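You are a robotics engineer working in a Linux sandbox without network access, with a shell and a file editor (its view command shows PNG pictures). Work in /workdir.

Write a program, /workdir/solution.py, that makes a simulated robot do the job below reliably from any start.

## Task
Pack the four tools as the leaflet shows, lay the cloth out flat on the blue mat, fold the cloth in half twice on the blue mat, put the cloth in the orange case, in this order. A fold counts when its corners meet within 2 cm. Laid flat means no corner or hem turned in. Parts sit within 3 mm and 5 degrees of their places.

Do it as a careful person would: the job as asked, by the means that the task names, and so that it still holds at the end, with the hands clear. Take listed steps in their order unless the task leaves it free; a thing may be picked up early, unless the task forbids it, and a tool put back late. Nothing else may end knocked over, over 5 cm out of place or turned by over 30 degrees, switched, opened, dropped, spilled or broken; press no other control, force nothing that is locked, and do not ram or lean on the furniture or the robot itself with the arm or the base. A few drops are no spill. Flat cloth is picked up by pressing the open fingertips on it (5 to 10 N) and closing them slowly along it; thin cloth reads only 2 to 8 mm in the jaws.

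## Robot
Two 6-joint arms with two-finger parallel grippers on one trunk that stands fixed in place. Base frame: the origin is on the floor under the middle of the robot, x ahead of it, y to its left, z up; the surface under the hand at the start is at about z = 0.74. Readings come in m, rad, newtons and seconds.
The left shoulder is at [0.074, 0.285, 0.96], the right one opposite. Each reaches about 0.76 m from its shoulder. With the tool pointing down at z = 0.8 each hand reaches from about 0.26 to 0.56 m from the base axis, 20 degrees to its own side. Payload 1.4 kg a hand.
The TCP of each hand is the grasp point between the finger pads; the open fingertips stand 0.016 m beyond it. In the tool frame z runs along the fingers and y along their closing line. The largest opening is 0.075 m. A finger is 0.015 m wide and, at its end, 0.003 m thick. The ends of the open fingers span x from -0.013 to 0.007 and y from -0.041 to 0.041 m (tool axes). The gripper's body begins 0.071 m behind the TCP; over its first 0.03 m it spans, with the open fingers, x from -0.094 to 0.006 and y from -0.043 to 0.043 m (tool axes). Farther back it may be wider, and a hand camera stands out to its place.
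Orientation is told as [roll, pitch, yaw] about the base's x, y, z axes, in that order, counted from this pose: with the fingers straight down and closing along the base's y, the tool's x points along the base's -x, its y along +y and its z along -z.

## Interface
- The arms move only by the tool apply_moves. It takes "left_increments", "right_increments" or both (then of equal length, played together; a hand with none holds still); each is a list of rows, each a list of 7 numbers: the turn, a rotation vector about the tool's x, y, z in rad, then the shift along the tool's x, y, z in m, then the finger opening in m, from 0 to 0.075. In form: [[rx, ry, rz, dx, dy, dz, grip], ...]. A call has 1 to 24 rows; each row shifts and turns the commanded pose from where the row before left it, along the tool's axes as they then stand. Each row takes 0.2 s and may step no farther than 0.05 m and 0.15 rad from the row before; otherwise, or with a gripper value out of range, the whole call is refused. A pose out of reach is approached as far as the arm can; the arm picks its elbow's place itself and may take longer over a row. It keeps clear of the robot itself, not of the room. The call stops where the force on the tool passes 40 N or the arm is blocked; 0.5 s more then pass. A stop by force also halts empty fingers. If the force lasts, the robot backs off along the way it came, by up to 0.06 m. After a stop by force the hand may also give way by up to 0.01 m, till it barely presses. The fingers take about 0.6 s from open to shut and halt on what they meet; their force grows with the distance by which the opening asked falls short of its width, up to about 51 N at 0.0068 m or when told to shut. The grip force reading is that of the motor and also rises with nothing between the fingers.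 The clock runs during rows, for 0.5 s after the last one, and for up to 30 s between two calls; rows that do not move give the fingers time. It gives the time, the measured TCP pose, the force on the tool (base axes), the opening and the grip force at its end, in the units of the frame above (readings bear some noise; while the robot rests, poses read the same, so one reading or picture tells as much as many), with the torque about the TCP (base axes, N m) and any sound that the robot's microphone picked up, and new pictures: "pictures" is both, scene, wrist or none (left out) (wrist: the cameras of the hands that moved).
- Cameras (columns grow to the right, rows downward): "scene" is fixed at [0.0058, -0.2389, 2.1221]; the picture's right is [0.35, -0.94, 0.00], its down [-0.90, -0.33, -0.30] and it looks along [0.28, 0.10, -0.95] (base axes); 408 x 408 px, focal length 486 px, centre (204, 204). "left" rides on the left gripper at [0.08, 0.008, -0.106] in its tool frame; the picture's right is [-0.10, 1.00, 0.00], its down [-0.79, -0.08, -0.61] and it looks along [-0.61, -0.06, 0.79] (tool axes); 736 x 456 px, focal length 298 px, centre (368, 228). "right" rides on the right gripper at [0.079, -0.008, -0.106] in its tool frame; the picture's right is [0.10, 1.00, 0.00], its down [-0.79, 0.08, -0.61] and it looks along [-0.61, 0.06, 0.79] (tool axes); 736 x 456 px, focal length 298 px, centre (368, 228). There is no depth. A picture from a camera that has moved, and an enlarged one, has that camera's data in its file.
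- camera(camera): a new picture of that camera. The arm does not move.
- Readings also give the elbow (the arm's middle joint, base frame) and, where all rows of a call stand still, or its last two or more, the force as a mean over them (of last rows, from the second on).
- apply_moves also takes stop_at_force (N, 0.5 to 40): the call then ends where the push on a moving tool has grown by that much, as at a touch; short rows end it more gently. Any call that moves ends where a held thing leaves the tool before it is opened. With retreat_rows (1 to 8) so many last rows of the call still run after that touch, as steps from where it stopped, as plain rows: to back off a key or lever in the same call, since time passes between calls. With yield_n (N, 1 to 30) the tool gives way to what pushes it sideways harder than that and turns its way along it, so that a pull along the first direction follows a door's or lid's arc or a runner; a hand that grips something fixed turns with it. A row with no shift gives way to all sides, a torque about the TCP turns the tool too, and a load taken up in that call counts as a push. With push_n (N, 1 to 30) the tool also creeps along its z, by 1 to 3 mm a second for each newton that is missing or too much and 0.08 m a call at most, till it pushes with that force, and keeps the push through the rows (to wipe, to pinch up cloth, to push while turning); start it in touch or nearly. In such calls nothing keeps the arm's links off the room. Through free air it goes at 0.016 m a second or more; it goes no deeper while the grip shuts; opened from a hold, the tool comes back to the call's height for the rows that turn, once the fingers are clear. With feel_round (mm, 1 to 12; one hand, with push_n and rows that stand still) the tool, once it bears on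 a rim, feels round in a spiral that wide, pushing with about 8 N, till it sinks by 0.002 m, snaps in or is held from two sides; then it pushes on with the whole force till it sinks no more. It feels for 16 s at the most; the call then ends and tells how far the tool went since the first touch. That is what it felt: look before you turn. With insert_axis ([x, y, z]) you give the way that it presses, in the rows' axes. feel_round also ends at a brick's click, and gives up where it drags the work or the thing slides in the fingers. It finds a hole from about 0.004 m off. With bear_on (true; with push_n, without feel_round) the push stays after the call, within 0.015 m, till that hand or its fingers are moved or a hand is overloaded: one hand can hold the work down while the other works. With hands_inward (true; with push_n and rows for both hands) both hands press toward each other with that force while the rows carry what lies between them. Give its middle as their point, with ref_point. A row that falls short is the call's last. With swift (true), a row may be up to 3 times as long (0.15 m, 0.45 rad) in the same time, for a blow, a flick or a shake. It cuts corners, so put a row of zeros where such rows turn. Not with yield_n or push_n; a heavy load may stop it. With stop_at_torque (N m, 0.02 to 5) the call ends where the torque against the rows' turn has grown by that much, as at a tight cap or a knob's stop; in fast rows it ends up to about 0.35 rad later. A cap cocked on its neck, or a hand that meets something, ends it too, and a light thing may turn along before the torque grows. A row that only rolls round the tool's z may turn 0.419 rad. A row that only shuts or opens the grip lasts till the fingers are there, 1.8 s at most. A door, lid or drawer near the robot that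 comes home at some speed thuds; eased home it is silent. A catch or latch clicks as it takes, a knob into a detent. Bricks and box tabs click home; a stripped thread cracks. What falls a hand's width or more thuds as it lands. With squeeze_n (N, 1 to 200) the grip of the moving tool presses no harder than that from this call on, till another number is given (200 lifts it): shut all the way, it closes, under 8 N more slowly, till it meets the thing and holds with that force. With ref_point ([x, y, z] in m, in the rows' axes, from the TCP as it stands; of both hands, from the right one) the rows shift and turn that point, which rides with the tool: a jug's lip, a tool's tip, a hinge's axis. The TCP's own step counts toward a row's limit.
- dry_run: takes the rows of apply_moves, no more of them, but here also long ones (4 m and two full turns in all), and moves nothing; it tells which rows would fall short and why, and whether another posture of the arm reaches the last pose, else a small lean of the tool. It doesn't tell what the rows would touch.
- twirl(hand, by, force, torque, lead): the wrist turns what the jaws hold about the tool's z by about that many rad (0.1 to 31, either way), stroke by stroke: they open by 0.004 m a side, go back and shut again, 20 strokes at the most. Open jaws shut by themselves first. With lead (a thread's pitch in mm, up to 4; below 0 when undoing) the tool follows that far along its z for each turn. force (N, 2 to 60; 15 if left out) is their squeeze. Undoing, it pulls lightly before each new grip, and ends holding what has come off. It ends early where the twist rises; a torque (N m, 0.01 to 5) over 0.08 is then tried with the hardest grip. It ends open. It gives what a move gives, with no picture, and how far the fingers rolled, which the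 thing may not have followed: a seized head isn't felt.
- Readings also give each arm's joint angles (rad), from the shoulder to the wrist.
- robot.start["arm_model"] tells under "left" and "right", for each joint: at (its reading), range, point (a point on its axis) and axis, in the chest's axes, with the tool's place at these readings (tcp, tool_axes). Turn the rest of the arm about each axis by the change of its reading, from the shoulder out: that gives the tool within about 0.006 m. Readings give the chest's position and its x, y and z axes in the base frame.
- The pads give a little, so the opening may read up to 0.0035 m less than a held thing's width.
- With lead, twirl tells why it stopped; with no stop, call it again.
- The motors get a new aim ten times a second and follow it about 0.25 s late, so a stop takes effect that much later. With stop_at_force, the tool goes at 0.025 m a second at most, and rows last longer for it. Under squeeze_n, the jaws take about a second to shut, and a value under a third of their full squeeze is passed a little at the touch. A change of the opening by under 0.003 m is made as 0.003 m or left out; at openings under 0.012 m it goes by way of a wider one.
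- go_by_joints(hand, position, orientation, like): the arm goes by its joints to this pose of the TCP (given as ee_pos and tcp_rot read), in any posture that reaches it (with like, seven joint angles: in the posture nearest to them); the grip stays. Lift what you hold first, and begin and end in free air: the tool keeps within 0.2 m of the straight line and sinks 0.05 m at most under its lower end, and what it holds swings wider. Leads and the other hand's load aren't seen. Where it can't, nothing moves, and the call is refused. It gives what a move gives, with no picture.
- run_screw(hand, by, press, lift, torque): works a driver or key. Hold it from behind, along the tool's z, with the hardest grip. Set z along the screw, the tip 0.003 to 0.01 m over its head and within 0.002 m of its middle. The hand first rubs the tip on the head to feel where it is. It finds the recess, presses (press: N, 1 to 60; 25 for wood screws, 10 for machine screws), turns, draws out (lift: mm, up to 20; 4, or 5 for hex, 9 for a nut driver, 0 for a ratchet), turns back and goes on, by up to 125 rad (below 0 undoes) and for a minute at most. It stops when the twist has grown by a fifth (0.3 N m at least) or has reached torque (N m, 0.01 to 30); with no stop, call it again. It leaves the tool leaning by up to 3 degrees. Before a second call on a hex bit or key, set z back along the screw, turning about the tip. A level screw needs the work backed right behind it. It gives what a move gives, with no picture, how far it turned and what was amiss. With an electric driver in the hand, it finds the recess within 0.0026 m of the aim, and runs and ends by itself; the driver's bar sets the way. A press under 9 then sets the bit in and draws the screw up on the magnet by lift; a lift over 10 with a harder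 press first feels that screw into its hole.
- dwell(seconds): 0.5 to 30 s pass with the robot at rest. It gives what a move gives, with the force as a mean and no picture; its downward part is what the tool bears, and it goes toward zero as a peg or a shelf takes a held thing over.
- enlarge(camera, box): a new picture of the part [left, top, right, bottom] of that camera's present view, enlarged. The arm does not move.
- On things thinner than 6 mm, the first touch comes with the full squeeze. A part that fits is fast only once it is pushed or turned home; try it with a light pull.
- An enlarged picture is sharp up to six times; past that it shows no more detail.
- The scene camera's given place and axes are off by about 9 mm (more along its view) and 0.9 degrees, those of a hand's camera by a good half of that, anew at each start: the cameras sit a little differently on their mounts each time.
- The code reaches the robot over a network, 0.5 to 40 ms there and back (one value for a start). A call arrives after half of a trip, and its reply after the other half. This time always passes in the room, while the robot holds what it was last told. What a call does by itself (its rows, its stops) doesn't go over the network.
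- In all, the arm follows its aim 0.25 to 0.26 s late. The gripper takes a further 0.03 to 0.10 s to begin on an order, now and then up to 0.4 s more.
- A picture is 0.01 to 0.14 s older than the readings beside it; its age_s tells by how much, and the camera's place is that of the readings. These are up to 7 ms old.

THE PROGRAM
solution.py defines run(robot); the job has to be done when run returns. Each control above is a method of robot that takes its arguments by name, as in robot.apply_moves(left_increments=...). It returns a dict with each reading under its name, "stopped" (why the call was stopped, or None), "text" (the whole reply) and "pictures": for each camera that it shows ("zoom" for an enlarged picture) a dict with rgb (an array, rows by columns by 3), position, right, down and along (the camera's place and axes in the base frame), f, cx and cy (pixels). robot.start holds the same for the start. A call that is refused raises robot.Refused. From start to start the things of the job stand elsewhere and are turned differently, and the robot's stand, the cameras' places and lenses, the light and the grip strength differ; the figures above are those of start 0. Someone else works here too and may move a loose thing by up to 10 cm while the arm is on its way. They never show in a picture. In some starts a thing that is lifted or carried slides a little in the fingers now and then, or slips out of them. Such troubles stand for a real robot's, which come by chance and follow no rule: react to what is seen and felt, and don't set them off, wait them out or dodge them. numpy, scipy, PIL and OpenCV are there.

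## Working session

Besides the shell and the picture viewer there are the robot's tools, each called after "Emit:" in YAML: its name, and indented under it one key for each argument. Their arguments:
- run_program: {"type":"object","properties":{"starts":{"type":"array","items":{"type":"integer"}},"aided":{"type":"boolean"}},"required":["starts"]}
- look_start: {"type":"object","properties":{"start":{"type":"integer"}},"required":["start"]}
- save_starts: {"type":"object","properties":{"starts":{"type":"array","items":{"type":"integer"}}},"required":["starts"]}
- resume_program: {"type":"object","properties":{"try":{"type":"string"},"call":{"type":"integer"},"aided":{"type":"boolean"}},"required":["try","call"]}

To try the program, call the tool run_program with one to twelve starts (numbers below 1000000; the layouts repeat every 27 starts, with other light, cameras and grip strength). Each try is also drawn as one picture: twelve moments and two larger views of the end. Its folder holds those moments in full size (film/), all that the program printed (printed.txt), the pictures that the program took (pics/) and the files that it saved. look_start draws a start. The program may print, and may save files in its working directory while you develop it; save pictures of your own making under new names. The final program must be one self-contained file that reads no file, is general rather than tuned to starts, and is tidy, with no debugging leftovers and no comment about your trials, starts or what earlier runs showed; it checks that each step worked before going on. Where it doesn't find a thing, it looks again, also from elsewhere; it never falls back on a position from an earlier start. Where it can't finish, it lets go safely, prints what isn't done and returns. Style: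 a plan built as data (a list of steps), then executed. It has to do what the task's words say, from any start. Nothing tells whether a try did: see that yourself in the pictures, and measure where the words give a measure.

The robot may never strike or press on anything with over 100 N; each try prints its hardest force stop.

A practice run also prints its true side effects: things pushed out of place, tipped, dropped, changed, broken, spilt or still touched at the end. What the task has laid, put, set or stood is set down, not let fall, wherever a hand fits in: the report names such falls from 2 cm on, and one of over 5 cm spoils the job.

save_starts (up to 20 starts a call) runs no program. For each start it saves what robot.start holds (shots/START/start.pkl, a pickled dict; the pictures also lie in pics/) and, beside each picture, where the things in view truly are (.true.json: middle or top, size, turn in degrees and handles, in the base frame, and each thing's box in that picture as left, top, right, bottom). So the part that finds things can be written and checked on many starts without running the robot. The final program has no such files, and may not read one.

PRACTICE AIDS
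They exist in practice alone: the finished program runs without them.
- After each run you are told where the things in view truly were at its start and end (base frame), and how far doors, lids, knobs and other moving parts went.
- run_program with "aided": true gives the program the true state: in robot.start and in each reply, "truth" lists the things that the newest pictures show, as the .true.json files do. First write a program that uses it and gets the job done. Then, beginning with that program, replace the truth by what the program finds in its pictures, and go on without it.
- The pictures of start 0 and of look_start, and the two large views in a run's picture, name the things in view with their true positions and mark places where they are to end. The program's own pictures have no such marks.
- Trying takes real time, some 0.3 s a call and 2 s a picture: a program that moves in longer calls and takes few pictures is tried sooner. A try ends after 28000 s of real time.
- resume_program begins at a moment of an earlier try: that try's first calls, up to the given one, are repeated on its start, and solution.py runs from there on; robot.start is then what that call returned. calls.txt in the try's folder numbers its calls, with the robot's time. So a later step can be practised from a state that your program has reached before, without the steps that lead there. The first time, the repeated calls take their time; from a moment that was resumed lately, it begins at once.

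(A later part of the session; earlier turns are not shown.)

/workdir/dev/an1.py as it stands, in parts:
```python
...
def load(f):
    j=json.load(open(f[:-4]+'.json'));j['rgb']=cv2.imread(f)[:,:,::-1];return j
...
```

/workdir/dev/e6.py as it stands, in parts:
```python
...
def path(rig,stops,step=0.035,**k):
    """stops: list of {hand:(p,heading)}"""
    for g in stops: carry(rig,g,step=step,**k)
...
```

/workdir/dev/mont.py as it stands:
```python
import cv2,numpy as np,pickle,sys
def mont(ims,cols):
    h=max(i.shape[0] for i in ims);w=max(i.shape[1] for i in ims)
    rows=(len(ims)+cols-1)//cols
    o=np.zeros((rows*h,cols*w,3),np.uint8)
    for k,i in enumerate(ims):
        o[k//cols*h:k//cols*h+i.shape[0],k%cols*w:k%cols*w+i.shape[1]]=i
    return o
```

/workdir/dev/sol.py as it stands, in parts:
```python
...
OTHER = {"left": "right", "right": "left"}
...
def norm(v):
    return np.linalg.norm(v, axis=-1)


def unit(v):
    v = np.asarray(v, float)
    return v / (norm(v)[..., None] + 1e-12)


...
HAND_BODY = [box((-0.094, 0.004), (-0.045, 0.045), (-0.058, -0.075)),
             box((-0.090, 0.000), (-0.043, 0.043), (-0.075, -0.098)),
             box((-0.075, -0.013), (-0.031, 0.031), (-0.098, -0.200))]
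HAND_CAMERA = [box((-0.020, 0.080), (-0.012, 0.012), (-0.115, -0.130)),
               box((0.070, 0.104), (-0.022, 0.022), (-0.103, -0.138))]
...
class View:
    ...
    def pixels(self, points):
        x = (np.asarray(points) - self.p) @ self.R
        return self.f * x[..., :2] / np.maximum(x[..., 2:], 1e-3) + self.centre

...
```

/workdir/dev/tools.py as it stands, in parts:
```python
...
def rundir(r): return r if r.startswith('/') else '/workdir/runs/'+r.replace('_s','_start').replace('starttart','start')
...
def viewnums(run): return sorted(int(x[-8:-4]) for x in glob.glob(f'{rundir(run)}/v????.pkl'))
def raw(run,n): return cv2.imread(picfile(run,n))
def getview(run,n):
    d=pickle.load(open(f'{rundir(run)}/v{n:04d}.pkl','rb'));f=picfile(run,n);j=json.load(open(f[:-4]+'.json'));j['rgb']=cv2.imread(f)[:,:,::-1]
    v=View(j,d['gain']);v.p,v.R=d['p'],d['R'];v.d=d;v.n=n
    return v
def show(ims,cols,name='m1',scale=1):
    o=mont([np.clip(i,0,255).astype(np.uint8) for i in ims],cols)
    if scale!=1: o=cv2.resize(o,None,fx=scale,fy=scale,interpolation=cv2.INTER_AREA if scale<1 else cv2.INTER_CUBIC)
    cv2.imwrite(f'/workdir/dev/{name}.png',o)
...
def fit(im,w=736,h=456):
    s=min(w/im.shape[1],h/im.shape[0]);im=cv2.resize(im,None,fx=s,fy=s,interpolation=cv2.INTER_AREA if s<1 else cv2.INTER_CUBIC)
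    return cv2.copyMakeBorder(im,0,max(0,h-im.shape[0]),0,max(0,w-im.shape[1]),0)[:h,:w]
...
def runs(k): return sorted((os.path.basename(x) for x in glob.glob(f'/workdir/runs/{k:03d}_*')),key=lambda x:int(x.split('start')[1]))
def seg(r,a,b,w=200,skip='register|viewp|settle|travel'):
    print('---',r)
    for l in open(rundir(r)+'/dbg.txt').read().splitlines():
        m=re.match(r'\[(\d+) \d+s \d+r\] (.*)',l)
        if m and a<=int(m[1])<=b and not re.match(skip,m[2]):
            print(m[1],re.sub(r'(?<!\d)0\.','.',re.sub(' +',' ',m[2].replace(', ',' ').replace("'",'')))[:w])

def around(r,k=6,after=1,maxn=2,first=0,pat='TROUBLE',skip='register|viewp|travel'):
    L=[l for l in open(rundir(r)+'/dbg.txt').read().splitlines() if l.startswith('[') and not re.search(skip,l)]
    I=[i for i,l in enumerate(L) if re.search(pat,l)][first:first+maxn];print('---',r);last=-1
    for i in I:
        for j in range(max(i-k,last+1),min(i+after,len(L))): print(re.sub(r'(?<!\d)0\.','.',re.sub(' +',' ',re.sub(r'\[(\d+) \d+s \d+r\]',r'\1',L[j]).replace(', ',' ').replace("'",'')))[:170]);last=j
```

Emit:
run_program:
  starts: [110,111,114,117,120,121,123,125,127,129,130,133]
  aided: true

```text
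start 110: the program ran to its end; ended at 89 s after 75 calls; force stops 0; side effects: kit brush is still touched; picture: runs/047_start110/film.png
truly, at the start (base frame, m): screen spray middle [0.632, -0.193, 0.793], turned 69.0 degrees; module puller middle [0.444, -0.443, 0.772], turned 116.0 degrees; dusting brush middle [0.7, -0.346, 0.785], turned -54.0 degrees; pocket torch middle [0.633, -0.304, 0.782], turned 54.0 degrees; cloth middle [0.461, 0.434, 0.763], its own corners [[0.353, 0.464, 0.741], [0.417, 0.401, 0.74], [0.546, 0.362, 0.741], [0.45, 0.505, 0.741]], 22% lying open; blue mat top [0.41, 0.06, 0.742], turned -90.0 degrees; orange case top [0.338, -0.275, 0.744], turned -90.0 degrees; service case middle [0.375, -0.275, 0.758], turned -90.0 degrees; brush holder middle [0.57, -0.245, 0.749], turned -90.0 degrees
truly, at the end (base frame, m): screen spray middle [0.478, -0.198, 0.797], turned 120.0 degrees; module puller middle [0.478, -0.255, 0.776], turned 90.0 degrees; dusting brush middle [0.701, -0.345, 0.785], turned -55.0 degrees; pocket torch middle [0.633, -0.304, 0.782], turned 54.0 degrees; cloth middle [0.461, 0.434, 0.763], its own corners [[0.353, 0.464, 0.741], [0.417, 0.401, 0.74], [0.546, 0.362, 0.741], [0.45, 0.505, 0.741]], 22% lying open; blue mat top [0.41, 0.06, 0.742], turned -90.0 degrees; orange case top [0.338, -0.275, 0.744], turned -90.0 degrees; brush holder middle [0.57, -0.245, 0.749], turned -90.0 degrees; service case middle [0.375, -0.275, 0.758], turned -90.0 degrees; case leaflet middle [0.773, -0.053, 0.873], turned -89.0 degrees; scrap tray middle [0.43, 0.645, 0.755], turned -90.0 degrees
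T a pose is out of the right arm's reach
EXC Trouble("a pose is out of the right arm's reach") [86, 2406, 1588, 1567, 1516, 801, 790]

start 111: the program ran to its end; ended at 179 s after 164 calls; force stops 0; side effects: none; picture: runs/047_start111/film.png
truly, at the start (base frame, m): screen spray middle [0.679, -0.375, 0.793], turned 37.0 degrees; module puller middle [0.414, -0.425, 0.772], turned -51.0 degrees; dusting brush middle [0.527, -0.386, 0.785], turned 127.0 degrees; pocket torch middle [0.65, -0.131, 0.782], turned -123.0 degrees; cloth middle [0.403, 0.462, 0.76], its own corners [[0.29, 0.493, 0.741], [0.358, 0.43, 0.741], [0.481, 0.433, 0.741], [0.425, 0.594, 0.751]], 25% lying open; blue mat top [0.36, 0.11, 0.742], turned -90.0 degrees; orange case top [0.288, -0.225, 0.744], turned -90.0 degrees; service case middle [0.325, -0.225, 0.758], turned -90.0 degrees; brush holder middle [0.52, -0.195, 0.749], turned -90.0 degrees; case leaflet middle [0.704, 0.135, 0.873], turned -89.0 degrees
truly, at the end (base frame, m): screen spray middle [0.429, -0.146, 0.797], turned 133.0 degrees; module puller middle [0.429, -0.205, 0.776], turned 90.0 degrees; dusting brush middle [0.429, -0.258, 0.789], turned -180.0 degrees; pocket torch middle [0.429, -0.305, 0.786], turned -86.0 degrees; cloth middle [0.403, 0.462, 0.76], its own corners [[0.29, 0.493, 0.741], [0.358, 0.43, 0.741], [0.481, 0.433, 0.741], [0.425, 0.594, 0.751]], 25% lying open; blue mat top [0.36, 0.11, 0.742], turned -90.0 degrees; orange case top [0.288, -0.225, 0.744], turned -90.0 degrees; service case middle [0.325, -0.225, 0.758], turned -90.0 degrees; brush holder middle [0.52, -0.195, 0.749], turned -90.0 degrees; scrap tray middle [0.38, 0.695, 0.755], turned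 -90.0 degrees
done

start 114: the program ran to its end; ended at 166 s after 141 calls; force stops 0; side effects: none; picture: runs/047_start114/film.png
truly, at the start (base frame, m): screen spray middle [0.571, -0.488, 0.793], turned 163.0 degrees; module puller middle [0.749, -0.353, 0.772], turned -27.0 degrees; dusting brush middle [0.598, -0.424, 0.785], turned 156.0 degrees; pocket torch middle [0.376, -0.491, 0.782], turned 157.0 degrees; cloth middle [0.391, 0.401, 0.76], its own corners [[0.288, 0.435, 0.741], [0.347, 0.375, 0.741], [0.472, 0.389, 0.741], [0.39, 0.488, 0.741]], 22% lying open; blue mat top [0.41, 0.01, 0.742], turned -90.0 degrees; orange case top [0.338, -0.325, 0.744], turned -90.0 degrees; service case middle [0.375, -0.325, 0.758], turned -90.0 degrees; brush holder middle [0.57, -0.295, 0.749], turned -90.0 degrees
truly, at the end (base frame, m): screen spray middle [0.479, -0.248, 0.797], turned 123.0 degrees; module puller middle [0.478, -0.305, 0.776], turned -90.0 degrees; dusting brush middle [0.479, -0.359, 0.789], turned -180.0 degrees; pocket torch middle [0.479, -0.404, 0.786], turned 118.0 degrees; cloth middle [0.391, 0.401, 0.76], its own corners [[0.288, 0.435, 0.741], [0.347, 0.375, 0.741], [0.472, 0.389, 0.741], [0.39, 0.488, 0.741]], 22% lying open; blue mat top [0.41, 0.01, 0.742], turned -90.0 degrees; orange case top [0.338, -0.325, 0.744], turned -90.0 degrees; service case middle [0.375, -0.325, 0.758], turned -90.0 degrees; brush holder middle [0.57, -0.295, 0.749], turned -90.0 degrees; scrap tray middle [0.43, 0.595, 0.755], turned -90.0 degrees
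done

start 117: the program ran to its end; ended at 132 s after 119 calls; force stops 0; side effects: none; picture: runs/047_start117/film.png
truly, at the start (base frame, m): screen spray middle [0.582, -0.278, 0.793], turned 96.0 degrees; module puller middle [0.432, -0.398, 0.772], turned -124.0 degrees; dusting brush middle [0.714, -0.212, 0.785], turned -136.0 degrees; pocket torch middle [0.6, -0.184, 0.782], turned 84.0 degrees; cloth middle [0.367, 0.474, 0.759], its own corners [[0.238, 0.457, 0.745], [0.309, 0.434, 0.741], [0.449, 0.408, 0.741], [0.386, 0.531, 0.763]], 28% lying open; blue mat top [0.36, 0.11, 0.742], turned -90.0 degrees; orange case top [0.288, -0.225, 0.744], turned -90.0 degrees; service case middle [0.325, -0.225, 0.758], turned -90.0 degrees; brush holder middle [0.52, -0.195, 0.749], turned -90.0 degrees; case leaflet middle [0.701, 0.152, 0.873], turned -91.0 degrees
truly, at the end (base frame, m): screen spray middle [0.428, -0.148, 0.797], turned 147.0 degrees; module puller middle [0.429, -0.206, 0.776], turned -90.0 degrees; dusting brush middle [0.429, -0.259, 0.789], turned 180.0 degrees; pocket torch middle [0.428, -0.304, 0.786], turned -20.0 degrees; cloth middle [0.367, 0.474, 0.759], its own corners [[0.238, 0.457, 0.745], [0.309, 0.434, 0.741], [0.449, 0.408, 0.741], [0.386, 0.531, 0.763]], 28% lying open; blue mat top [0.36, 0.11, 0.742], turned -90.0 degrees; orange case top [0.288, -0.225, 0.744], turned -90.0 degrees; service case middle [0.325, -0.225, 0.758], turned -90.0 degrees; brush holder middle [0.52, -0.195, 0.749], turned -90.0 degrees; scrap tray middle [0.38, 0.695, 0.755], turned -90.0 degrees
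done

start 120: the program ran to its end; ended at 236 s after 135 calls; force stops 0; side effects: none; picture: runs/047_start120/film.png
truly, at the start (base frame, m): screen spray middle [0.61, -0.463, 0.793], turned -37.0 degrees; module puller middle [0.695, -0.345, 0.772], turned 145.0 degrees; dusting brush middle [0.587, -0.3, 0.785], turned -177.0 degrees; pocket torch middle [0.545, -0.362, 0.782], turned 134.0 degrees; cloth middle [0.421, 0.413, 0.76], its own corners [[0.311, 0.414, 0.741], [0.374, 0.382, 0.741], [0.491, 0.346, 0.742], [0.475, 0.528, 0.743]], 23% lying open; blue mat top [0.36, 0.06, 0.742], turned -90.0 degrees; orange case top [0.288, -0.275, 0.744], turned -90.0 degrees; service case middle [0.325, -0.275, 0.758], turned -90.0 degrees; brush holder middle [0.52, -0.245, 0.749], turned -90.0 degrees; case leaflet middle [0.702, 0.046, 0.873], turned -83.0 degrees
truly, at the end (base frame, m): screen spray middle [0.429, -0.197, 0.797], turned 46.0 degrees; module puller middle [0.655, -0.315, 0.754], turned -38.0 degrees; dusting brush middle [0.59, -0.352, 0.746], turned -177.0 degrees; pocket torch middle [0.545, -0.362, 0.782], turned 134.0 degrees; cloth middle [0.421, 0.413, 0.76], its own corners [[0.311, 0.414, 0.741], [0.374, 0.382, 0.741], [0.491, 0.346, 0.742], [0.475, 0.528, 0.743]], 23% lying open; blue mat top [0.36, 0.06, 0.742], turned -90.0 degrees; orange case top [0.288, -0.275, 0.744], turned -90.0 degrees; service case middle [0.325, -0.275, 0.758], turned -90.0 degrees; scrap tray middle [0.38, 0.645, 0.755], turned -90.0 degrees; brush holder middle [0.52, -0.245, 0.749], turned -90.0 degrees
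T the module puller is not between the fingers
T there is no room to grip the module puller
T there is no room to grip the module puller
T there is no room to grip the module puller
T there is no room to grip the module puller
T there is no room to grip the module puller
EXC Trouble('the module puller could not be packed') [86, 2406, 1596]

start 121: the program ran to its end; ended at 628 s after 167 calls; force stops 0; side effects: kit puller is still touched; picture: runs/047_start121/film.png
truly, at the start (base frame, m): screen spray middle [0.717, -0.465, 0.793], turned -5.0 degrees; module puller middle [0.717, -0.384, 0.772], turned -145.0 degrees; dusting brush middle [0.627, -0.166, 0.786], turned 14.0 degrees; pocket torch middle [0.471, -0.486, 0.782], turned 123.0 degrees; cloth middle [0.379, 0.335, 0.762], its own corners [[0.296, 0.416, 0.745], [0.313, 0.333, 0.741], [0.425, 0.234, 0.741], [0.428, 0.415, 0.741]], 24% lying open; blue mat top [0.41, 0.01, 0.742], turned -90.0 degrees; orange case top [0.338, -0.325, 0.744], turned -90.0 degrees; service case middle [0.375, -0.325, 0.758], turned -90.0 degrees; brush holder middle [0.57, -0.295, 0.749], turned -90.0 degrees
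truly, at the end (base frame, m): screen spray middle [0.479, -0.247, 0.797], turned -41.0 degrees; module puller middle [0.4, -0.317, 0.998], turned -10.0 degrees; dusting brush middle [0.627, -0.166, 0.786], turned 14.0 degrees; pocket torch middle [0.471, -0.486, 0.782], turned 123.0 degrees; cloth middle [0.379, 0.335, 0.762], its own corners [[0.296, 0.416, 0.745], [0.313, 0.333, 0.741], [0.425, 0.234, 0.741], [0.428, 0.415, 0.741]], 24% lying open; blue mat top [0.41, 0.01, 0.742], turned -90.0 degrees; orange case top [0.338, -0.325, 0.744], turned -90.0 degrees; service case middle [0.375, -0.325, 0.758], turned -90.0 degrees; scrap tray middle [0.43, 0.595, 0.755], turned -90.0 degrees; brush holder middle [0.57, -0.295, 0.749], turned -90.0 degrees
T a pose is out of the right arm's reach
T not to be seen: module puller
T not to be seen: module puller
T not to be seen: module puller
T not to be seen: module puller
T not to be seen: module puller
EXC Trouble('the module puller could not be packed') [86, 2406, 1596]

start 123: the program ran to its end; ended at 170 s after 155 calls; force stops 0; side effects: none; picture: runs/047_start123/film.png
truly, at the start (base frame, m): screen spray middle [0.414, -0.522, 0.793], turned 106.0 degrees; module puller middle [0.717, -0.384, 0.772], turned 157.0 degrees; dusting brush middle [0.506, -0.399, 0.785], turned -156.0 degrees; pocket torch middle [0.511, -0.227, 0.782], turned -91.0 degrees; cloth middle [0.39, 0.369, 0.76], its own corners [[0.28, 0.369, 0.748], [0.345, 0.346, 0.741], [0.482, 0.304, 0.741], [0.431, 0.493, 0.741]], 24% lying open; blue mat top [0.36, 0.01, 0.742], turned -90.0 degrees; orange case top [0.288, -0.325, 0.744], turned -90.0 degrees; service case middle [0.325, -0.325,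 0.758], turned -90.0 degrees; brush holder middle [0.52, -0.295, 0.749], turned -90.0 degrees; case leaflet middle [0.697, -0.016, 0.873], turned -93.0 degrees
truly, at the end (base frame, m): screen spray middle [0.427, -0.247, 0.797], turned 171.0 degrees; module puller middle [0.428, -0.304, 0.776], turned 90.0 degrees; dusting brush middle [0.429, -0.359, 0.789], turned 180.0 degrees; pocket torch middle [0.429, -0.405, 0.786], turned -178.0 degrees; cloth middle [0.39, 0.369, 0.76], its own corners [[0.28, 0.369, 0.748], [0.345, 0.346, 0.741], [0.482, 0.304, 0.741], [0.431, 0.493, 0.741]], 24% lying open; blue mat top [0.36, 0.01, 0.742], turned -90.0 degrees; orange case top [0.288, -0.325, 0.744], turned -90.0 degrees; service case middle [0.325, -0.325, 0.758], turned -90.0 degrees; brush holder middle [0.52, -0.295, 0.749], turned -90.0 degrees; scrap tray middle [0.38, 0.595, 0.755], turned -90.0 degrees
done

start 125: the program ran to its end; ended at 162 s after 140 calls; force stops 0; side effects: none; picture: runs/047_start125/film.png
truly, at the start (base frame, m): screen spray middle [0.67, -0.183, 0.793], turned -32.0 degrees; module puller middle [0.637, -0.461, 0.772], turned 11.0 degrees; dusting brush middle [0.514, -0.168, 0.785], turned -16.0 degrees; pocket torch middle [0.54, -0.485, 0.782], turned 21.0 degrees; cloth middle [0.296, 0.383, 0.759], its own corners [[0.181, 0.414, 0.745], [0.226, 0.362, 0.742], [0.376, 0.317, 0.741], [0.405, 0.48, 0.741]], 27% lying open; blue mat top [0.36, 0.06, 0.742], turned -90.0 degrees; orange case top [0.288, -0.275, 0.744], turned -90.0 degrees; service case middle [0.325, -0.275, 0.758], turned -90.0 degrees; brush holder middle [0.52, -0.245, 0.749], turned -90.0 degrees
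truly, at the end (base frame, m): screen spray middle [0.429, -0.197, 0.797], turned -101.0 degrees; module puller middle [0.429, -0.256, 0.776], turned -89.0 degrees; dusting brush middle [0.429, -0.308, 0.789], turned 0.0 degrees; pocket torch middle [0.428, -0.355, 0.786], turned 73.0 degrees; cloth middle [0.296, 0.383, 0.759], its own corners [[0.181, 0.414, 0.745], [0.226, 0.362, 0.742], [0.376, 0.317, 0.741], [0.405, 0.48, 0.741]], 27% lying open; blue mat top [0.36, 0.06, 0.742], turned -90.0 degrees; orange case top [0.288, -0.275, 0.744], turned -90.0 degrees; service case middle [0.325, -0.275, 0.758], turned -90.0 degrees; brush holder middle [0.52, -0.245, 0.749], turned -90.0 degrees; scrap tray middle [0.38, 0.645, 0.755], turned -90.0 degrees
done

start 127: the program ran to its end; ended at 192 s after 161 calls; force stops 0; side effects: none; picture: runs/047_start127/film.png
truly, at the start (base frame, m): screen spray middle [0.516, -0.313, 0.793], turned 119.0 degrees; module puller middle [0.67, -0.451, 0.772], turned 154.0 degrees; dusting brush middle [0.628, -0.616, 0.785], turned -130.0 degrees; pocket torch middle [0.621, -0.359, 0.782], turned -44.0 degrees; cloth middle [0.374, 0.294, 0.762], its own corners [[0.271, 0.285, 0.75], [0.329, 0.274, 0.741], [0.466, 0.254, 0.741], [0.373, 0.389, 0.741]], 21% lying open; blue mat top [0.36, -0.09, 0.742], turned -90.0 degrees; orange case top [0.288, -0.425, 0.744], turned -90.0 degrees; service case middle [0.325, -0.425, 0.758], turned -90.0 degrees; brush holder middle [0.52, -0.395, 0.749], turned -90.0 degrees
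truly, at the end (base frame, m): screen spray middle [0.428, -0.347, 0.797], turned 46.0 degrees; module puller middle [0.429, -0.405, 0.776], turned -90.0 degrees; dusting brush middle [0.428, -0.459, 0.789], turned 0.0 degrees; pocket torch middle [0.429, -0.506, 0.786], turned 23.0 degrees; cloth middle [0.374, 0.294, 0.762], its own corners [[0.271, 0.285, 0.75], [0.329, 0.274, 0.741], [0.466, 0.254, 0.741], [0.373, 0.389, 0.741]], 21% lying open; blue mat top [0.36, -0.09, 0.742], turned -90.0 degrees; orange case top [0.288, -0.425, 0.744], turned -90.0 degrees; service case middle [0.325, -0.425, 0.758], turned -90.0 degrees; brush holder middle [0.52, -0.395, 0.749], turned -90.0 degrees; scrap tray middle [0.38, 0.495, 0.755], turned -90.0 degrees; hood knob middle [0.375, 0.73, 0.836], turned -90.0 degrees; sending box hood middle [0.375, 0.73, 0.787], turned -90.0 degrees
done

start 129: the program ran to its end; ended at 181 s after 169 calls; force stops 0; side effects: none; picture: runs/047_start129/film.png
truly, at the start (base frame, m): screen spray middle [0.677, -0.191, 0.793], turned -82.0 degrees; module puller middle [0.771, -0.362, 0.772], turned -9.0 degrees; dusting brush middle [0.511, -0.464, 0.785], turned 25.0 degrees; pocket torch middle [0.724, -0.267, 0.782], turned -36.0 degrees; cloth middle [0.405, 0.409, 0.759], its own corners [[0.278, 0.442, 0.745], [0.349, 0.39, 0.741], [0.469, 0.353, 0.741], [0.425, 0.484, 0.752]], 26% lying open; blue mat top [0.46, 0.06, 0.742], turned -90.0 degrees; orange case top [0.388, -0.275, 0.744], turned -90.0 degrees; service case middle [0.425, -0.275, 0.758], turned -90.0 degrees; brush holder middle [0.62, -0.245, 0.749], turned -90.0 degrees
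truly, at the end (base frame, m): screen spray middle [0.529, -0.197, 0.797], turned -125.0 degrees; module puller middle [0.529, -0.254, 0.776], turned -90.0 degrees; dusting brush middle [0.528, -0.31, 0.789], turned 0.0 degrees; pocket torch middle [0.529, -0.355, 0.786], turned -48.0 degrees; cloth middle [0.405, 0.409, 0.759], its own corners [[0.278, 0.442, 0.745], [0.349, 0.39, 0.741], [0.469, 0.353, 0.741], [0.425, 0.484, 0.752]], 26% lying open; blue mat top [0.46, 0.06, 0.742], turned -90.0 degrees; orange case top [0.388, -0.275, 0.744], turned -90.0 degrees; service case middle [0.425, -0.275, 0.758], turned -90.0 degrees; brush holder middle [0.62, -0.245, 0.749], turned -90.0 degrees; scrap tray middle [0.48, 0.645, 0.755], turned -90.0 degrees
done

start 130: the program ran to its end; ended at 153 s after 134 calls; force stops 0; side effects: none; picture: runs/047_start130/film.png
truly, at the start (base frame, m): screen spray middle [0.535, -0.602, 0.793], turned 158.0 degrees; module puller middle [0.628, -0.546, 0.772], turned -159.0 degrees; dusting brush middle [0.564, -0.457, 0.785], turned 24.0 degrees; pocket torch middle [0.606, -0.399, 0.782], turned 109.0 degrees; cloth middle [0.333, 0.251, 0.763], its own corners [[0.256, 0.331, 0.742], [0.29, 0.271, 0.74], [0.358, 0.16, 0.742], [0.368, 0.308, 0.741]], 18% lying open; blue mat top [0.36, -0.09, 0.742], turned -90.0 degrees; orange case top [0.288, -0.425, 0.744], turned -90.0 degrees; service case middle [0.325, -0.425, 0.758], turned -90.0 degrees; brush holder middle [0.52, -0.395, 0.749], turned -90.0 degrees
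truly, at the end (base frame, m): screen spray middle [0.429, -0.346, 0.797], turned 133.0 degrees; module puller middle [0.429, -0.406, 0.776], turned -90.0 degrees; dusting brush middle [0.428, -0.459, 0.789], turned 1.0 degrees; pocket torch middle [0.429, -0.505, 0.786], turned 107.0 degrees; cloth middle [0.333, 0.251, 0.763], its own corners [[0.256, 0.331, 0.742], [0.29, 0.271, 0.74], [0.358, 0.16, 0.742], [0.368, 0.308, 0.741]], 18% lying open; blue mat top [0.36, -0.09, 0.742], turned -90.0 degrees; orange case top [0.288, -0.425, 0.744], turned -90.0 degrees; service case middle [0.325, -0.425, 0.758], turned -90.0 degrees; brush holder middle [0.52, -0.395, 0.749], turned -90.0 degrees; scrap tray middle [0.38, 0.495, 0.755], turned -90.0 degrees; hood knob middle [0.375, 0.73, 0.836], turned -90.0 degrees; sending box hood middle [0.375, 0.73, 0.787], turned -90.0 degrees
done

start 133: the program ran to its end; ended at 162 s after 153 calls; force stops 0; side effects: none; picture: runs/047_start133/film.png
truly, at the start (base frame, m): screen spray middle [0.729, -0.4, 0.793], turned 149.0 degrees; module puller middle [0.536, -0.54, 0.772], turned 120.0 degrees; dusting brush middle [0.585, -0.384, 0.785], turned -17.0 degrees; pocket torch middle [0.596, -0.29, 0.782], turned 98.0 degrees; cloth middle [0.357, 0.32, 0.757], its own corners [[0.227, 0.315, 0.745], [0.3, 0.292, 0.74], [0.446, 0.263, 0.743], [0.423, 0.455, 0.741]], 33% lying open; blue mat top [0.36, -0.04, 0.742], turned -90.0 degrees; orange case top [0.288, -0.375, 0.744], turned -90.0 degrees; service case middle [0.325, -0.375, 0.758], turned -90.0 degrees; brush holder middle [0.52, -0.345, 0.749], turned -90.0 degrees; case leaflet middle [0.689, -0.037, 0.873], turned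 -91.0 degrees
truly, at the end (base frame, m): screen spray middle [0.429, -0.297, 0.797], turned 78.0 degrees; module puller middle [0.428, -0.356, 0.776], turned 90.0 degrees; dusting brush middle [0.429, -0.409, 0.789], turned 0.0 degrees; pocket torch middle [0.429, -0.455, 0.786], turned 41.0 degrees; cloth middle [0.357, 0.32, 0.757], its own corners [[0.227, 0.315, 0.745], [0.3, 0.292, 0.74], [0.446, 0.263, 0.743], [0.423, 0.455, 0.741]], 33% lying open; blue mat top [0.36, -0.04, 0.742], turned -90.0 degrees; orange case top [0.288, -0.375, 0.744], turned -90.0 degrees; service case middle [0.325, -0.375, 0.758], turned -90.0 degrees; brush holder middle [0.52, -0.345, 0.749], turned -90.0 degrees; scrap tray middle [0.38, 0.545, 0.755], turned -90.0 degrees
done
```

```bash
cd /workdir/dev; python - <<'E'
from tools import *
for r in ('047_start110','047_start120','047_start121'):
    around(r,k=12,after=3,maxn=1)
E
```

```text
--- 047_start110
61 sunk .0024 true [140 20 1] yaw 90.0 tilt 1
64 packed [.96] [-.2 -.1 .3] [-.4 .4 -.3] true [140 20 0] yaw 90.0 tilt 0
64 grip dusting brush 3.06 [31. 45.] .041 True .007
66 seen [1.] off [ 3.5 1. -.2] -.5
67 settle right [-3.3 5.6 1.4] [.2 .3 .8]
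68 settle right [2.7 .3 7.8] [-.3 -.9 . ]
69 settle right [-.8 -.8 -.4] [-.2 -.1 -.2]
70 seen [1.] off [3.1 .2 1.3] -.7
71 settle right [ 1.2 .3 -1.6] [-.2 -.3 . ]
72 settle right [-4. .4 -6.2] [-.1 .6 -.1]
73 settle right [ 2.4 -1.6 9. ] [-.3 -.6 -.1]
75 gripped .0397 [.3 .4 5.3]
75 TROUBLE a pose is out of the right arms reach [move_tool:1567 take_tool:1516 go:801 trace:790]
75 Traceback (most recent call last):
--- 047_start120
38 sunk -.0015 true [141 78 0] yaw 46.0 tilt 0
41 packed [.89] [ .4 .7 -.8] [. .1 . ] true [141 78 0] yaw 46.0 tilt 0
41 grip module puller 3.47 [-36. 55.] .06 True .007
43 seen [.99] off [ 2.4 -1.9 .3] .8
44 settle right [-3. 2.2 -.4] [-. -.1 .2]
45 settle right [-.8 1.5 3.3] [-. -.3 -. ]
46 settle right [.7 1.7 3.8] [ . -.2 -. ]
48 seen [.96] off [ 3.6 -1.6 1.2] 1.1
49 settle right [ -6.3 -3.6 -18.4] [.1 2.1 .4]
50 settle right [ -8.2 -1.6 -14.8] [ .4 2. -.2]
51 settle right [ -8.5 -1. -13.8] [ .5 2.2 -.1]
53 gripped .0 [ 2.2 -16.7 8.4]
55 TROUBLE the module puller is not between the fingers [move_tool:1567 take_tool:1511]
60 find service case (array([1. .99]) 1.0 off [ .6 -.3 .7] -.1)
60 packed [.] [. . .] [. . .] true [367 -40 -22] yaw -38.0 tilt 97
--- 047_start121
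33 settle right [ .8 -.1 .9] [ .1 . -.1]
34 settle right [ .8 -.1 .7] [ .1 . -.1]
35 settle right [-1.5 -.6 -2.3] [-. -.1 . ]
36 over off [ .7 -.3 1. ] -.0 true [140 78 35] yaw -41.0 tilt 1
38 dipped .0189 true [140 78 20] yaw -41.0 tilt 1
39 sunk -.0012 true [140 77 0] yaw -41.0 tilt 1
42 packed [.96] [ 1.9 .4 -.2] [-.2 -.1 . ] true [141 78 0] yaw -41.0 tilt 0
42 grip module puller 1.56 [-58. 60.] .018 False .0
44 seen [.93] off [ 3.1 -1.8 .3] -2.2
45 settle right [-2. .2 .7] [-.1 .5 -.3]
46 settle right [-1.6 .7 -.8] [ .1 .1 -. ]
47 seen [.94] off [ 4. -2.4 1.2] -3.2
47 TROUBLE a pose is out of the right arms reach [move_tool:1567 take_tool:1504 close_in:1490 go:801 trace:790]
52 find service case (array([.99 .81]) 1.0 off [-.2 -.8 1.3] -.0)
52 packed [.] [. . .] [. . .] true [-45 -43 138] yaw -17.0 tilt 64
```

```bash
cd /workdir/dev; cat src/10_geometry.py src/15_shapes.py
```

```text
"""Pack the service case, spread the cloth, fold it twice and put it in the case."""
import copy
import functools
import itertools
import re

import cv2
import numpy as np
from scipy import interpolate, ndimage, optimize
from scipy.spatial import cKDTree
from scipy.spatial.transform import Rotation

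TABLE_Z = 0.740
MAT_Z = 0.742
MAT_HALF = np.array([0.200, 0.205])
OPEN = 0.075
TIP = 0.016
TOE = 0.006
UP = np.array([0.0, 0.0, 1.0])
SIDE = {"left": 1, "right": -1}
OTHER = {"left": "right", "right": "left"}


class Trouble(Exception):
    """A step did not have the wanted result."""


# ---------------------------------------------------------------- geometry

DOWN = np.diag([-1.0, 1.0, -1.0])


def rot(axis, angle):
    """The rotation about the x, y or z axis (0, 1, 2) by an angle, or one for each of many angles."""
    i, j = (axis + 1) % 3, (axis + 2) % 3
    R = np.zeros(np.shape(angle) + (3, 3))
    R[..., axis, axis] = 1
    R[..., i, i] = R[..., j, j] = np.cos(angle)
    R[..., j, i], R[..., i, j] = np.sin(angle), -np.sin(angle)
    return R


rot_x, rot_y, rot_z = (functools.partial(rot, axis) for axis in range(3))


def exp_rot(v):
    return cv2.Rodrigues(np.array(v, float))[0]


def log_rot(R):
    return Rotation.from_matrix(R).as_rotvec()


def aim(heading=0.0, tilt=0.0, bank=0.0, spin=0.0):
    """Tool axes with the fingers' wide side to a heading, tilted from the vertical toward it and banked to its left."""
    return rot_z(heading) @ rot_y(-np.asarray(tilt)) @ rot_x(bank) @ rot_z(spin) @ DOWN


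def attitude(R):
    """The heading, tilt and bank of tool axes."""
    M = R @ DOWN
    return np.array([bearing(M[:, 0]), np.arcsin(np.clip(M[2, 0], -1, 1)), np.arctan2(M[2, 1], M[2, 2])])


def turned(R, v):
    return (R @ np.asarray(v)[..., None])[..., 0]


def parts(v):
    """The components of a vector or of many vectors, one by one."""
    return np.moveaxis(np.asarray(v, float), -1, 0)


def norm(v):
    return np.linalg.norm(v, axis=-1)


def unit(v):
    v = np.asarray(v, float)
    return v / (norm(v)[..., None] + 1e-12)


def at(xy, z):
    """The point or points xy at the height z."""
    xy = np.asarray(xy, float)[..., :2]
    return np.concatenate([xy, np.broadcast_to(np.asarray(z, float)[..., None], xy.shape[:-1] + (1,))], -1)


def bearing(v):
    return np.arctan2(*parts(v)[1::-1])


def along(angle):
    return np.stack([np.cos(angle), np.sin(angle)], -1)


def left_of(v):
    return np.stack([-v[..., 1], v[..., 0]], -1)


def wrap(angle, period=2 * np.pi):
    return (angle + period / 2) % period - period / 2


def place(pose, points):
    """Points of a thing that stands at pose = (x, y, yaw), in the base frame."""
    points = np.asarray(points, float)
    n = points.shape[-1]
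    return points @ rot_z(pose[2])[:n, :n].T + np.array([pose[0], pose[1], 0.0])[:n]


def rectangle(half):
    return np.array([[-1, -1], [1, -1], [1, 1], [-1, 1]]) * np.asarray(half)


def minimise(cost, seeds, spread, rounds=5, count=100):
    """Search at random around the best so far; cost rates many candidates at once. Gives the best one."""
    draw = np.random.default_rng(0).standard_normal
    tried = np.array(seeds, float)
    for shrink in np.geomspace(1, 0.12, rounds):
        best = tried[np.argsort(cost(tried))[:4]]
        around = best[np.arange(count) % len(best)]
        tried = np.concatenate([best, around + shrink * np.asarray(spread) * draw(around.shape)])
    return tried[np.argmin(cost(tried))]


# -------------------------------------------------------------- kinematics

JOINT_LOW = np.array([-2.583, -1.536, 0.035, -1.536, 0.035, -2.059])
JOINT_HIGH = np.array([3.019, 2.059, 3.054, 1.536, 3.107, 2.059])
UPPER_ARM, FOREARM, WRIST = 0.264, np.array([0.245, 0.0, 0.06]), 0.074
WRIST_TO_TCP = np.array([0.044, 0.0, 0.1663])


def shoulder(hand):
    return np.array([0.06, 0.3 * SIDE[hand], 0.96])


def forward(hand, q):
    """TCP position, tool axes, and a point on and the direction of each joint's axis, of one posture or many."""
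    s, q = SIDE[hand], parts(q)
    R = rot_z(-s * q[0])
    points, axes = [np.broadcast_to(shoulder(hand), R.shape[:-1])], [-s * R[..., 2]]
    for link, turn in (([0.02, 0, 0], q[1]), ([0, 0, UPPER_ARM], q[2] - np.pi / 2), (FOREARM, q[3] - np.pi / 2)):
        points.append(points[-1] + R @ link)
        axes.append(R[..., 1])
        R = R @ rot_y(turn)
    points += [points[-1] - WRIST * R[..., 2]] * 2
    axes.append(s * R[..., 0])
    R = R @ rot_x(s * (q[4] - np.pi / 2))
    axes.append(s * R[..., 2])
    R = R @ rot_z(s * q[5]) @ DOWN
    return points[-1] + R @ WRIST_TO_TCP, R, np.stack(points, -2), np.stack(axes, -2)


def inverse(hand, p, R):
    """Elbow-up joint angles for one tool pose or many; one that is too far gets an overstretched elbow."""
    s = SIDE[hand]
    w = p - R @ WRIST_TO_TCP - shoulder(hand)
    heading = bearing(w)
    M = rot_z(-heading) @ R @ DOWN
    pitch = np.arctan2(M[..., 0, 2], M[..., 2, 2])
    x = norm(w[..., :2]) - 0.02 + WRIST * np.sin(pitch)
    z = w[..., 2] + WRIST * np.cos(pitch)
    fore = norm(FOREARM)
    wanted = (x * x + z * z - UPPER_ARM ** 2 - fore ** 2) / (2 * UPPER_ARM * fore)
    c = np.clip(wanted, -1, 1)
    bend = np.arccos(c)
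    lift = np.arctan2(x, z) - np.arctan2(fore * np.sin(bend), UPPER_ARM + fore * c)
    elbow = bend + np.arctan2(FOREARM[2], FOREARM[0]) + c - wanted
    return np.stack([-s * heading, lift, elbow, pitch + np.pi - lift - elbow,
                     np.pi / 2 - s * np.arcsin(np.clip(M[..., 1, 2], -1, 1)),
                     s * np.arctan2(M[..., 1, 0], M[..., 1, 1])], -1)


def joint_room(q):
    """How far a posture is from the nearest joint limit and from the stretched elbow."""
    return np.minimum(np.minimum(q - JOINT_LOW, JOINT_HIGH - q).min(-1), (q[..., 2] - 0.40) / 2)


def gravity_torque(hand, q):
    p, R, points, axes = forward(hand, q)
    base, upper, elbow, fore, wrist, _ = np.moveaxis(points, -2, 0)
    centres = np.stack([base, (upper + elbow) / 2, (elbow + fore) / 2, wrist, wrist + 0.03 * R[..., 2],
                        p + R @ [-0.035, 0, -0.1]], -2)
    borne = np.triu(np.ones((6, 6))) * -9.81 * np.array([0, 1.2, 1.0, 0.45, 0.4, 0.7])
    lever = borne @ centres - points * borne.sum(1)[:, None]
    return lever[..., 1] * axes[..., 0] - lever[..., 0] * axes[..., 1]


# ------------------------------------------------------------------ shapes

def box(xs, ys, zs):
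    return np.array([[x, y, z] for x in xs for y in ys for z in zs], float)


# Cross-sections of a finger: z, least x, greatest x, thickness.
FINGER = ((0.016, -0.007, 0.007, 0.0035), (0.0, -0.013, 0.007, 0.006), (-0.02, -0.030, 0.007, 0.012),
          (-0.036, -0.055, 0.008, 0.019), (-0.048, -0.094, 0.008, 0.024), (-0.064, -0.094, 0.008, 0.028))
HAND_BODY = [box((-0.094, 0.004), (-0.045, 0.045), (-0.058, -0.075)),
             box((-0.090, 0.000), (-0.043, 0.043), (-0.075, -0.098)),
             box((-0.075, -0.013), (-0.031, 0.031), (-0.098, -0.200))]
HAND_CAMERA = [box((-0.020, 0.080), (-0.012, 0.012), (-0.115, -0.130)),
               box((0.070, 0.104), (-0.022, 0.022), (-0.103, -0.138))]
HAND_BALLS = np.array([[0, 0, 0.004, 0.013], [-0.008, 0, -0.018, 0.018], [-0.02, 0, -0.042, 0.026],
                       [-0.048, 0, -0.05, 0.02], [-0.078, 0.02, -0.056, 0.016], [-0.078, -0.02, -0.056, 0.016],
                       [-0.044, 0, -0.125, 0.034], [-0.044, 0, -0.16, 0.038], [0.087, 0, -0.12, 0.024]]
                      + [[x, 0, -0.122, 0.014] for x in (0, 0.028, 0.056)]
                      + [[x, y, -0.078, 0.024] for x in (-0.076, -0.045, -0.012) for y in (-0.024, 0.024)])
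WRIST_BALLS = np.array([[-0.039, 0, 0, 0.046], [0, 0, 0, 0.038], [0, 0, 0.04, 0.035]]
                       + [[x, y, 0.07, 0.024] for x, y in ((0.016, 0), (-0.016, 0), (0, 0.016), (0, -0.016))])
BALL_RADII = np.r_[HAND_BALLS[:, 3], WRIST_BALLS[:, 3], [0.05] * 13]
HAND_CORNERS = np.vstack([box((-0.094, 0.008), (-0.05, 0.05), (-0.05,)), HAND_CAMERA[1]])
PLATFORM = box((-0.155, 0.155), (-0.47, 0.47), (0.79, 0.865))
LATTICE = np.array([np.einsum("i,j,k->ijk", [1 - a, a], [1 - b, b], [1 - c, c]).ravel()
                    for a, b, c in box(np.linspace(0, 1, 4), (0, 0.5, 1), (0, 0.5, 1))])


def finger_solids(opening):
    solids = []
    for side in (-1, 1):
        rings = [box((low, high), (side * opening / 2, side * (opening / 2 + thick)), (z,))
                 for z, low, high, thick in FINGER]
        solids += [np.stack(pair, 1).reshape(8, 3) for pair in zip(rings, rings[1:])]
    return solids


@functools.lru_cache(maxsize=None)
def hand_points(opening_mm):
    return np.vstack([LATTICE @ solid for solid in finger_solids(opening_mm / 1000) + HAND_BODY + HAND_CAMERA])


def carried(points, p, R):
    """Points given in the tool frame, at one tool pose or at each of many."""
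    return points @ R.swapaxes(-1, -2) + p[..., None, :]


def link_balls(p, R, joints, axes):
    """Centres of the balls that cover an arm from its fingertips to its shoulder."""
    _, upper, elbow, fore, wrist, _ = np.moveaxis(joints, -2, 0)
    down, side = (wrist - fore) / WRIST, axes[..., 3, :]
    return np.concatenate([carried(HAND_BALLS[:, :3], p, R),
                           carried(WRIST_BALLS[:, :3], wrist, np.stack([down, side, np.cross(down, side)], -1)),
                           np.linspace(fore, elbow, 8, axis=-2), np.linspace(elbow, upper, 6, axis=-2)[..., 1:, :]], -2)


def ball_gap(first, second, radii):
    """The least gap between two sets of balls, given the sums of their radii."""
    first, second = first.astype(np.float32), second.astype(np.float32)
    squares = (first ** 2).sum(-1)[..., None] + (second ** 2).sum(-1)[..., None, :] - 2 * first @ second.swapaxes(-1, -2)
    return (np.sqrt(np.abs(squares)) - np.float32(radii)).min((-1, -2))


class Block:
    """An upright obstacle: a box at pose (x, y, yaw), rounded by radius; its -x face may lean back."""

    def __init__(self, pose, half, top, bottom=TABLE_Z, radius=0.0, lean=0.0):
        self.pose, self.half, self.top, self.bottom = np.array(pose, float), np.array(half, float), top, bottom
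        self.radius, self.lean = radius, lean

    def distance(self, points):
        local = (points[..., :2] - self.pose[:2]) @ rot_z(self.pose[2])[:2, :2]
        z = points[..., 2]
        beyond = np.abs(local) - self.half
        if self.lean:
            face = (-self.half[0] - local[..., 0]) * np.cos(self.lean) + (z - self.bottom) * np.sin(self.lean)
            beyond[..., 0] = np.maximum(beyond[..., 0], face)
        flat = norm(np.maximum(beyond, 0)) + np.minimum(beyond.max(-1), 0) - self.radius
        rise = np.maximum(z - self.top, self.bottom - z)
        return np.hypot(np.maximum(flat, 0), np.maximum(rise, 0)) + np.minimum(np.maximum(flat, rise), 0)



BODY = [Block((0, 0, 0), (0.155, 0.47), 0.865, 0.79), Block((0, 0, 0), (0.11, 0.17), 1.05, 0.79)]
```

```bash
cd /workdir/dev; python - <<'E'
from tools import *
r='047_start120'
print(viewnums(r))
seg(r,0,42,skip='register|viewp|settle|travel|over|dipp|sunk|held|seen')
fs=sorted(glob.glob(rundir(r)+'/film/*'));print([os.path.basename(f) for f in fs])
show([fit(raw(r,n)) for n in (43,48)]+[fit(cv2.imread(fs[k])) for k in (2,3)],2)
E
```

```text
[4, 6, 9, 11, 14, 16, 18, 20, 22, 26, 28, 36, 41, 43, 48, 58, 60, 63, 65, 67, 69, 71, 74, 76, 79, 81, 83, 85, 87, 90, 92, 95, 97, 99, 101, 103, 106, 108, 111, 113, 115, 117, 119, 122, 124, 127, 129, 131, 133, 135]
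--- 047_start120
6 find case leaflet (array([.85 .82]) 1.0 off [-6. 1.8 .1] .2)
11 find service case (array([.99 .99]) 1.0 off [ .8 -.2 .7] -.1)
18 find screen spray (array([.79 .77 .65]) 1.0 off [ .9 -1.2 .2] -.0)
18 find module puller (array([.97 .94 .92]) 1.0 off [ .8 -1.4 .5] -1.3)
18 find dusting brush (array([.99 .94 .87]) 1.0 off [ 1.1 -1.7 .8] -1.6)
18 find pocket torch (array([.95 .94 .94]) 1.0 off [ .4 -.8 .7] -.0)
18 refit screen spray [.86 .77 .78] off [ 1.1 -1.3 . ] -.0
18 refit module puller [.98 .97 .94] off [ 1.3 -1.5 .2] -1.2
18 refit dusting brush [.99 .85 .94] off [ 1.4 -1.9 .3] -2.0
18 refit pocket torch [.93 .94 .94] off [ .8 -1. .3] -.0
18 grip screen spray .87 [-21. 25.] .034 False .0
24 gripped .0326 [-.3 -.9 .6]
41 packed [.89] [ .4 .7 -.8] [. .1 . ] true [141 78 0] yaw 46.0 tilt 0
41 grip module puller 3.47 [-36. 55.] .06 True .007
['00_0s.png', '01_11s.png', '02_31s.png', '03_42s.png', '04_61s.png', '05_72s.png', '06_91s.png', '07_119s.png', '08_148s.png', '09_184s.png', '10_218s.png', '11_236s.png']
```

View /workdir/dev/m1.png

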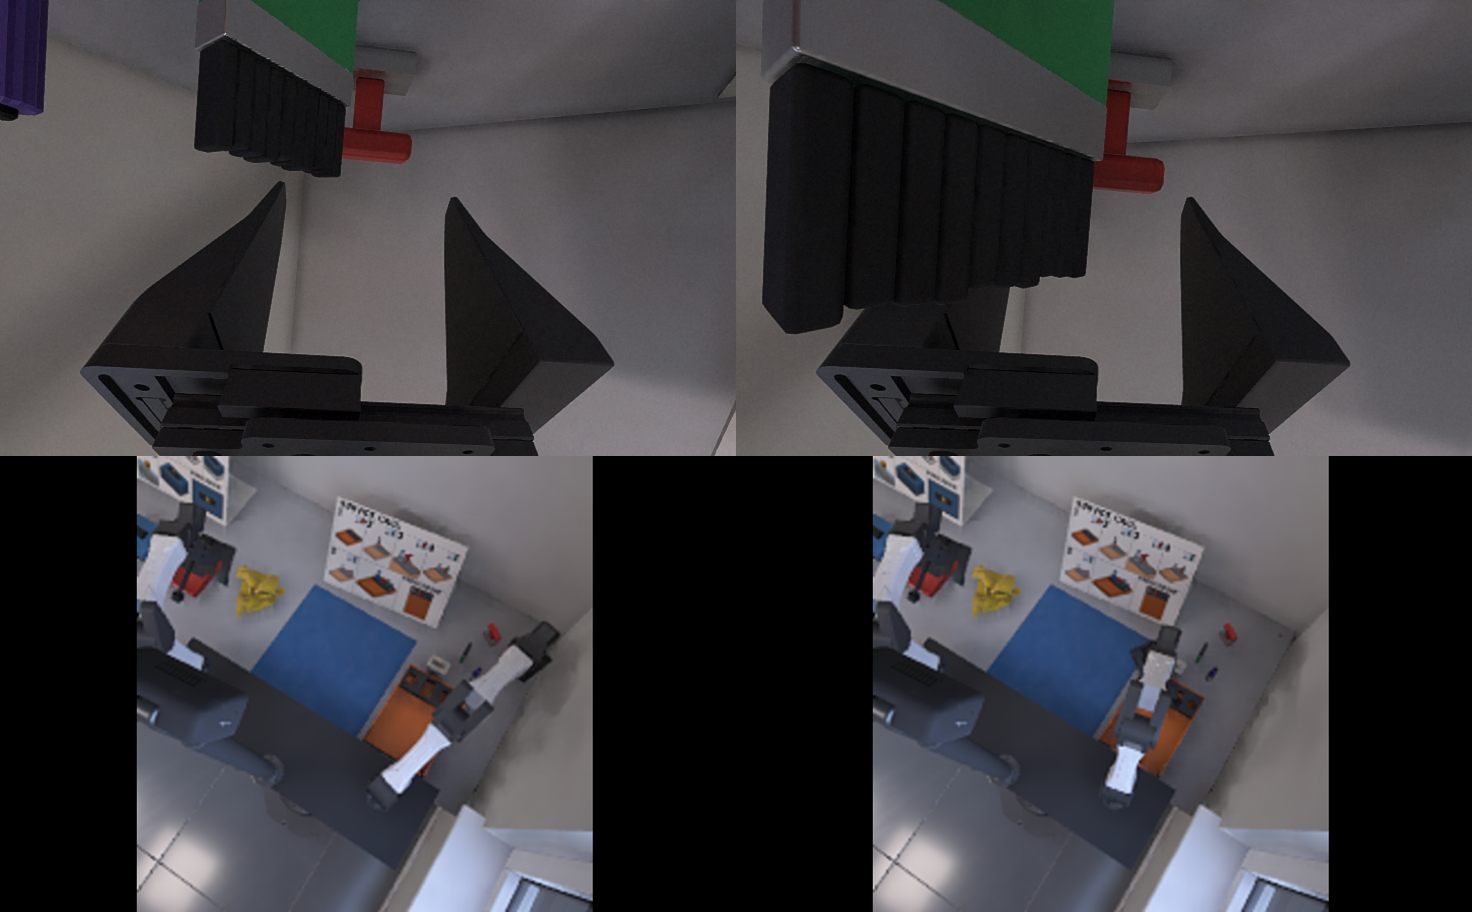

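```bash
cd /workdir/dev; cat t7.py; python - <<'E'
from tools import *
c=[]
for r in runs(26)[:6]+runs(38):
    for n in viewnums(r):
        d=pickle.load(open(f'{rundir(r)}/v{n:04d}.pkl','rb'))
        if 'poses' not in d or d['f']>300: continue
        (p,R),o=d['poses'][OTHER[d['hand']]]
        q=p+R@[0.05,0,-0.12];l=d['R'].T@(q-d['p'])
        if l[2]>0.05 and abs(l[0]/l[2])<0.9 and abs(l[1]/l[2])<0.5: c.append((round(norm(l),2),r,n,np.round(R.T@unit(q-d['p']),1).tolist()))
for x in sorted(c)[:14]: print(x)
E
```

```text
from tools import *
import mock
def bench(n):
    m=mock.Mock(n);rig=Rig(m);T=m.T;rig.mat=np.r_[T['blue mat']['top'][:2],0];l=T['case leaflet'];fence(rig);del rig.blocks['unseen']
    rig.blocks[LEAFLET.name]=[Block((*l['centre'][:2],np.radians(l['yaw']+90)),LEAFLET_HALF,LEAFLET_TOP,radius=0.006,lean=LEAFLET_LEAN)]
    note_case(rig,standing(np.array(T['service case']['centre'][:2])-[0.037,0],0));rig.park('left')
    for t in TOOLS:
        if t.name in T: note_tool(rig,t,standing(T[t.name]['centre'][:2],np.radians(T[t.name]['yaw']+90*(t.name!='dusting brush'))))
    return rig
if __name__=='__main__':
  import time;os.chdir('/tmp/mock')
  for n in range(27):
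    rig=bench(n);o=[];t0=time.time()
    for t in TOOLS:
        if t.name not in rig.poses: continue
        seat=chained(rig.poses[CASE.name],t.pocket);c,g,w=plan_grip(rig,t,rig.poses[t.name],seat)
        o.append(f"{t.name[-5:]} {c:5.1f} {np.round(np.degrees(attitude(rig.poses[t.name][1]@g[1])[:2])).astype(int).tolist()}{'X' if w>t.widths[1] else ''}");note_tool(rig,t,seat)
    print(n,*o,round(time.time()-t0),sep=' | ')
(0.41, '026_start0', 20, [-0.7, 0.5, 0.5])
(0.41, '026_start8', 19, [-0.7, 0.4, 0.5])
(0.42, '026_start0', 55, [-0.4, 0.8, 0.5])
(0.42, '026_start5', 36, [-0.7, 0.7, 0.3])
(0.42, '026_start5', 46, [1.0, 0.0, -0.3])
(0.45, '026_start1', 25, [-0.8, 0.3, 0.4])
(0.45, '026_start4', 37, [-0.7, 0.6, 0.4])
(0.45, '026_start7', 20, [-0.8, 0.3, 0.4])
(0.46, '026_start4', 22, [-0.8, 0.3, 0.4])
(0.47, '026_start5', 20, [-0.9, 0.2, 0.4])
(0.47, '026_start5', 22, [-0.9, -0.1, 0.5])
```

```bash
cd /workdir/dev; python - <<'E'
from tools import *
c=[]
for r in [os.path.basename(x) for x in glob.glob('/workdir/runs/0[1-4]*')]:
    for n in viewnums(r):
        try: d=pickle.load(open(f'{rundir(r)}/v{n:04d}.pkl','rb'))
        except Exception: continue
        if 'poses' not in d or d['f']>310: continue
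        (p,R),o=d['poses'][OTHER[d['hand']]]
        q=p+R@[0.06,0,-0.12];l=d['R'].T@(q-d['p'])
        if l[2]>0.05 and abs(l[0]/l[2])<1.05 and abs(l[1]/l[2])<0.6: c.append((round(norm(l),2),r,n,np.round(R.T@unit(q-d['p']),1).tolist()))
c=sorted(c)
for x in c[:16]: print(x)
ims=[]
for _,r,n,_ in c[:12:2]:
    v=getview(r,n);d=v.d;(p,R),o=d['poses'][OTHER[d['hand']]]
    im=cv2.resize(np.clip(raw(r,n)*2.2,0,255).astype(np.uint8),None,fx=3,fy=3,interpolation=cv2.INTER_CUBIC)
    for s in HAND_CAMERA+HAND_BODY:
        u=(v.pixels(s@R.T+p)*3).astype(np.int32);cv2.polylines(im,[cv2.convexHull(u)],True,(0,255,0),1)
    u=(v.pixels(p+R@[0.03,0,-0.1])*3).astype(int);x,y=np.clip(u-[250,220],0,[736*3-500,456*3-440]);ims.append(im[y:y+440,x:x+500])
show(ims,3)
E
```

```text
(0.17, '021_start8', 75, [-0.7, -0.1, 0.7])
(0.2, '026_start12', 63, [-0.5, -0.8, 0.4])
(0.21, '026_start18', 220, [-0.6, -0.6, 0.5])
(0.22, '026_start18', 66, [-0.4, -0.8, 0.4])
(0.22, '026_start18', 214, [-0.6, -0.6, 0.5])
(0.24, '025_start18', 91, [-0.6, 0.6, 0.5])
(0.25, '025_start0', 22, [-0.5, 0.7, -0.4])
(0.25, '026_start1', 70, [-0.7, -0.6, 0.3])
(0.27, '025_start19', 31, [-0.8, -0.2, 0.5])
(0.28, '026_start25', 59, [-0.8, -0.0, 0.7])
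(0.29, '025_start19', 51, [-0.9, -0.3, 0.1])
(0.31, '025_start11', 32, [-0.8, -0.3, 0.5])
(0.32, '026_start5', 34, [-0.9, 0.1, 0.5])
(0.33, '025_start5', 37, [-0.9, 0.0, 0.5])
(0.34, '025_start25', 219, [0.8, -0.1, -0.6])
(0.35, '011_start16', 45, [0.2, 0.9, -0.5])
```

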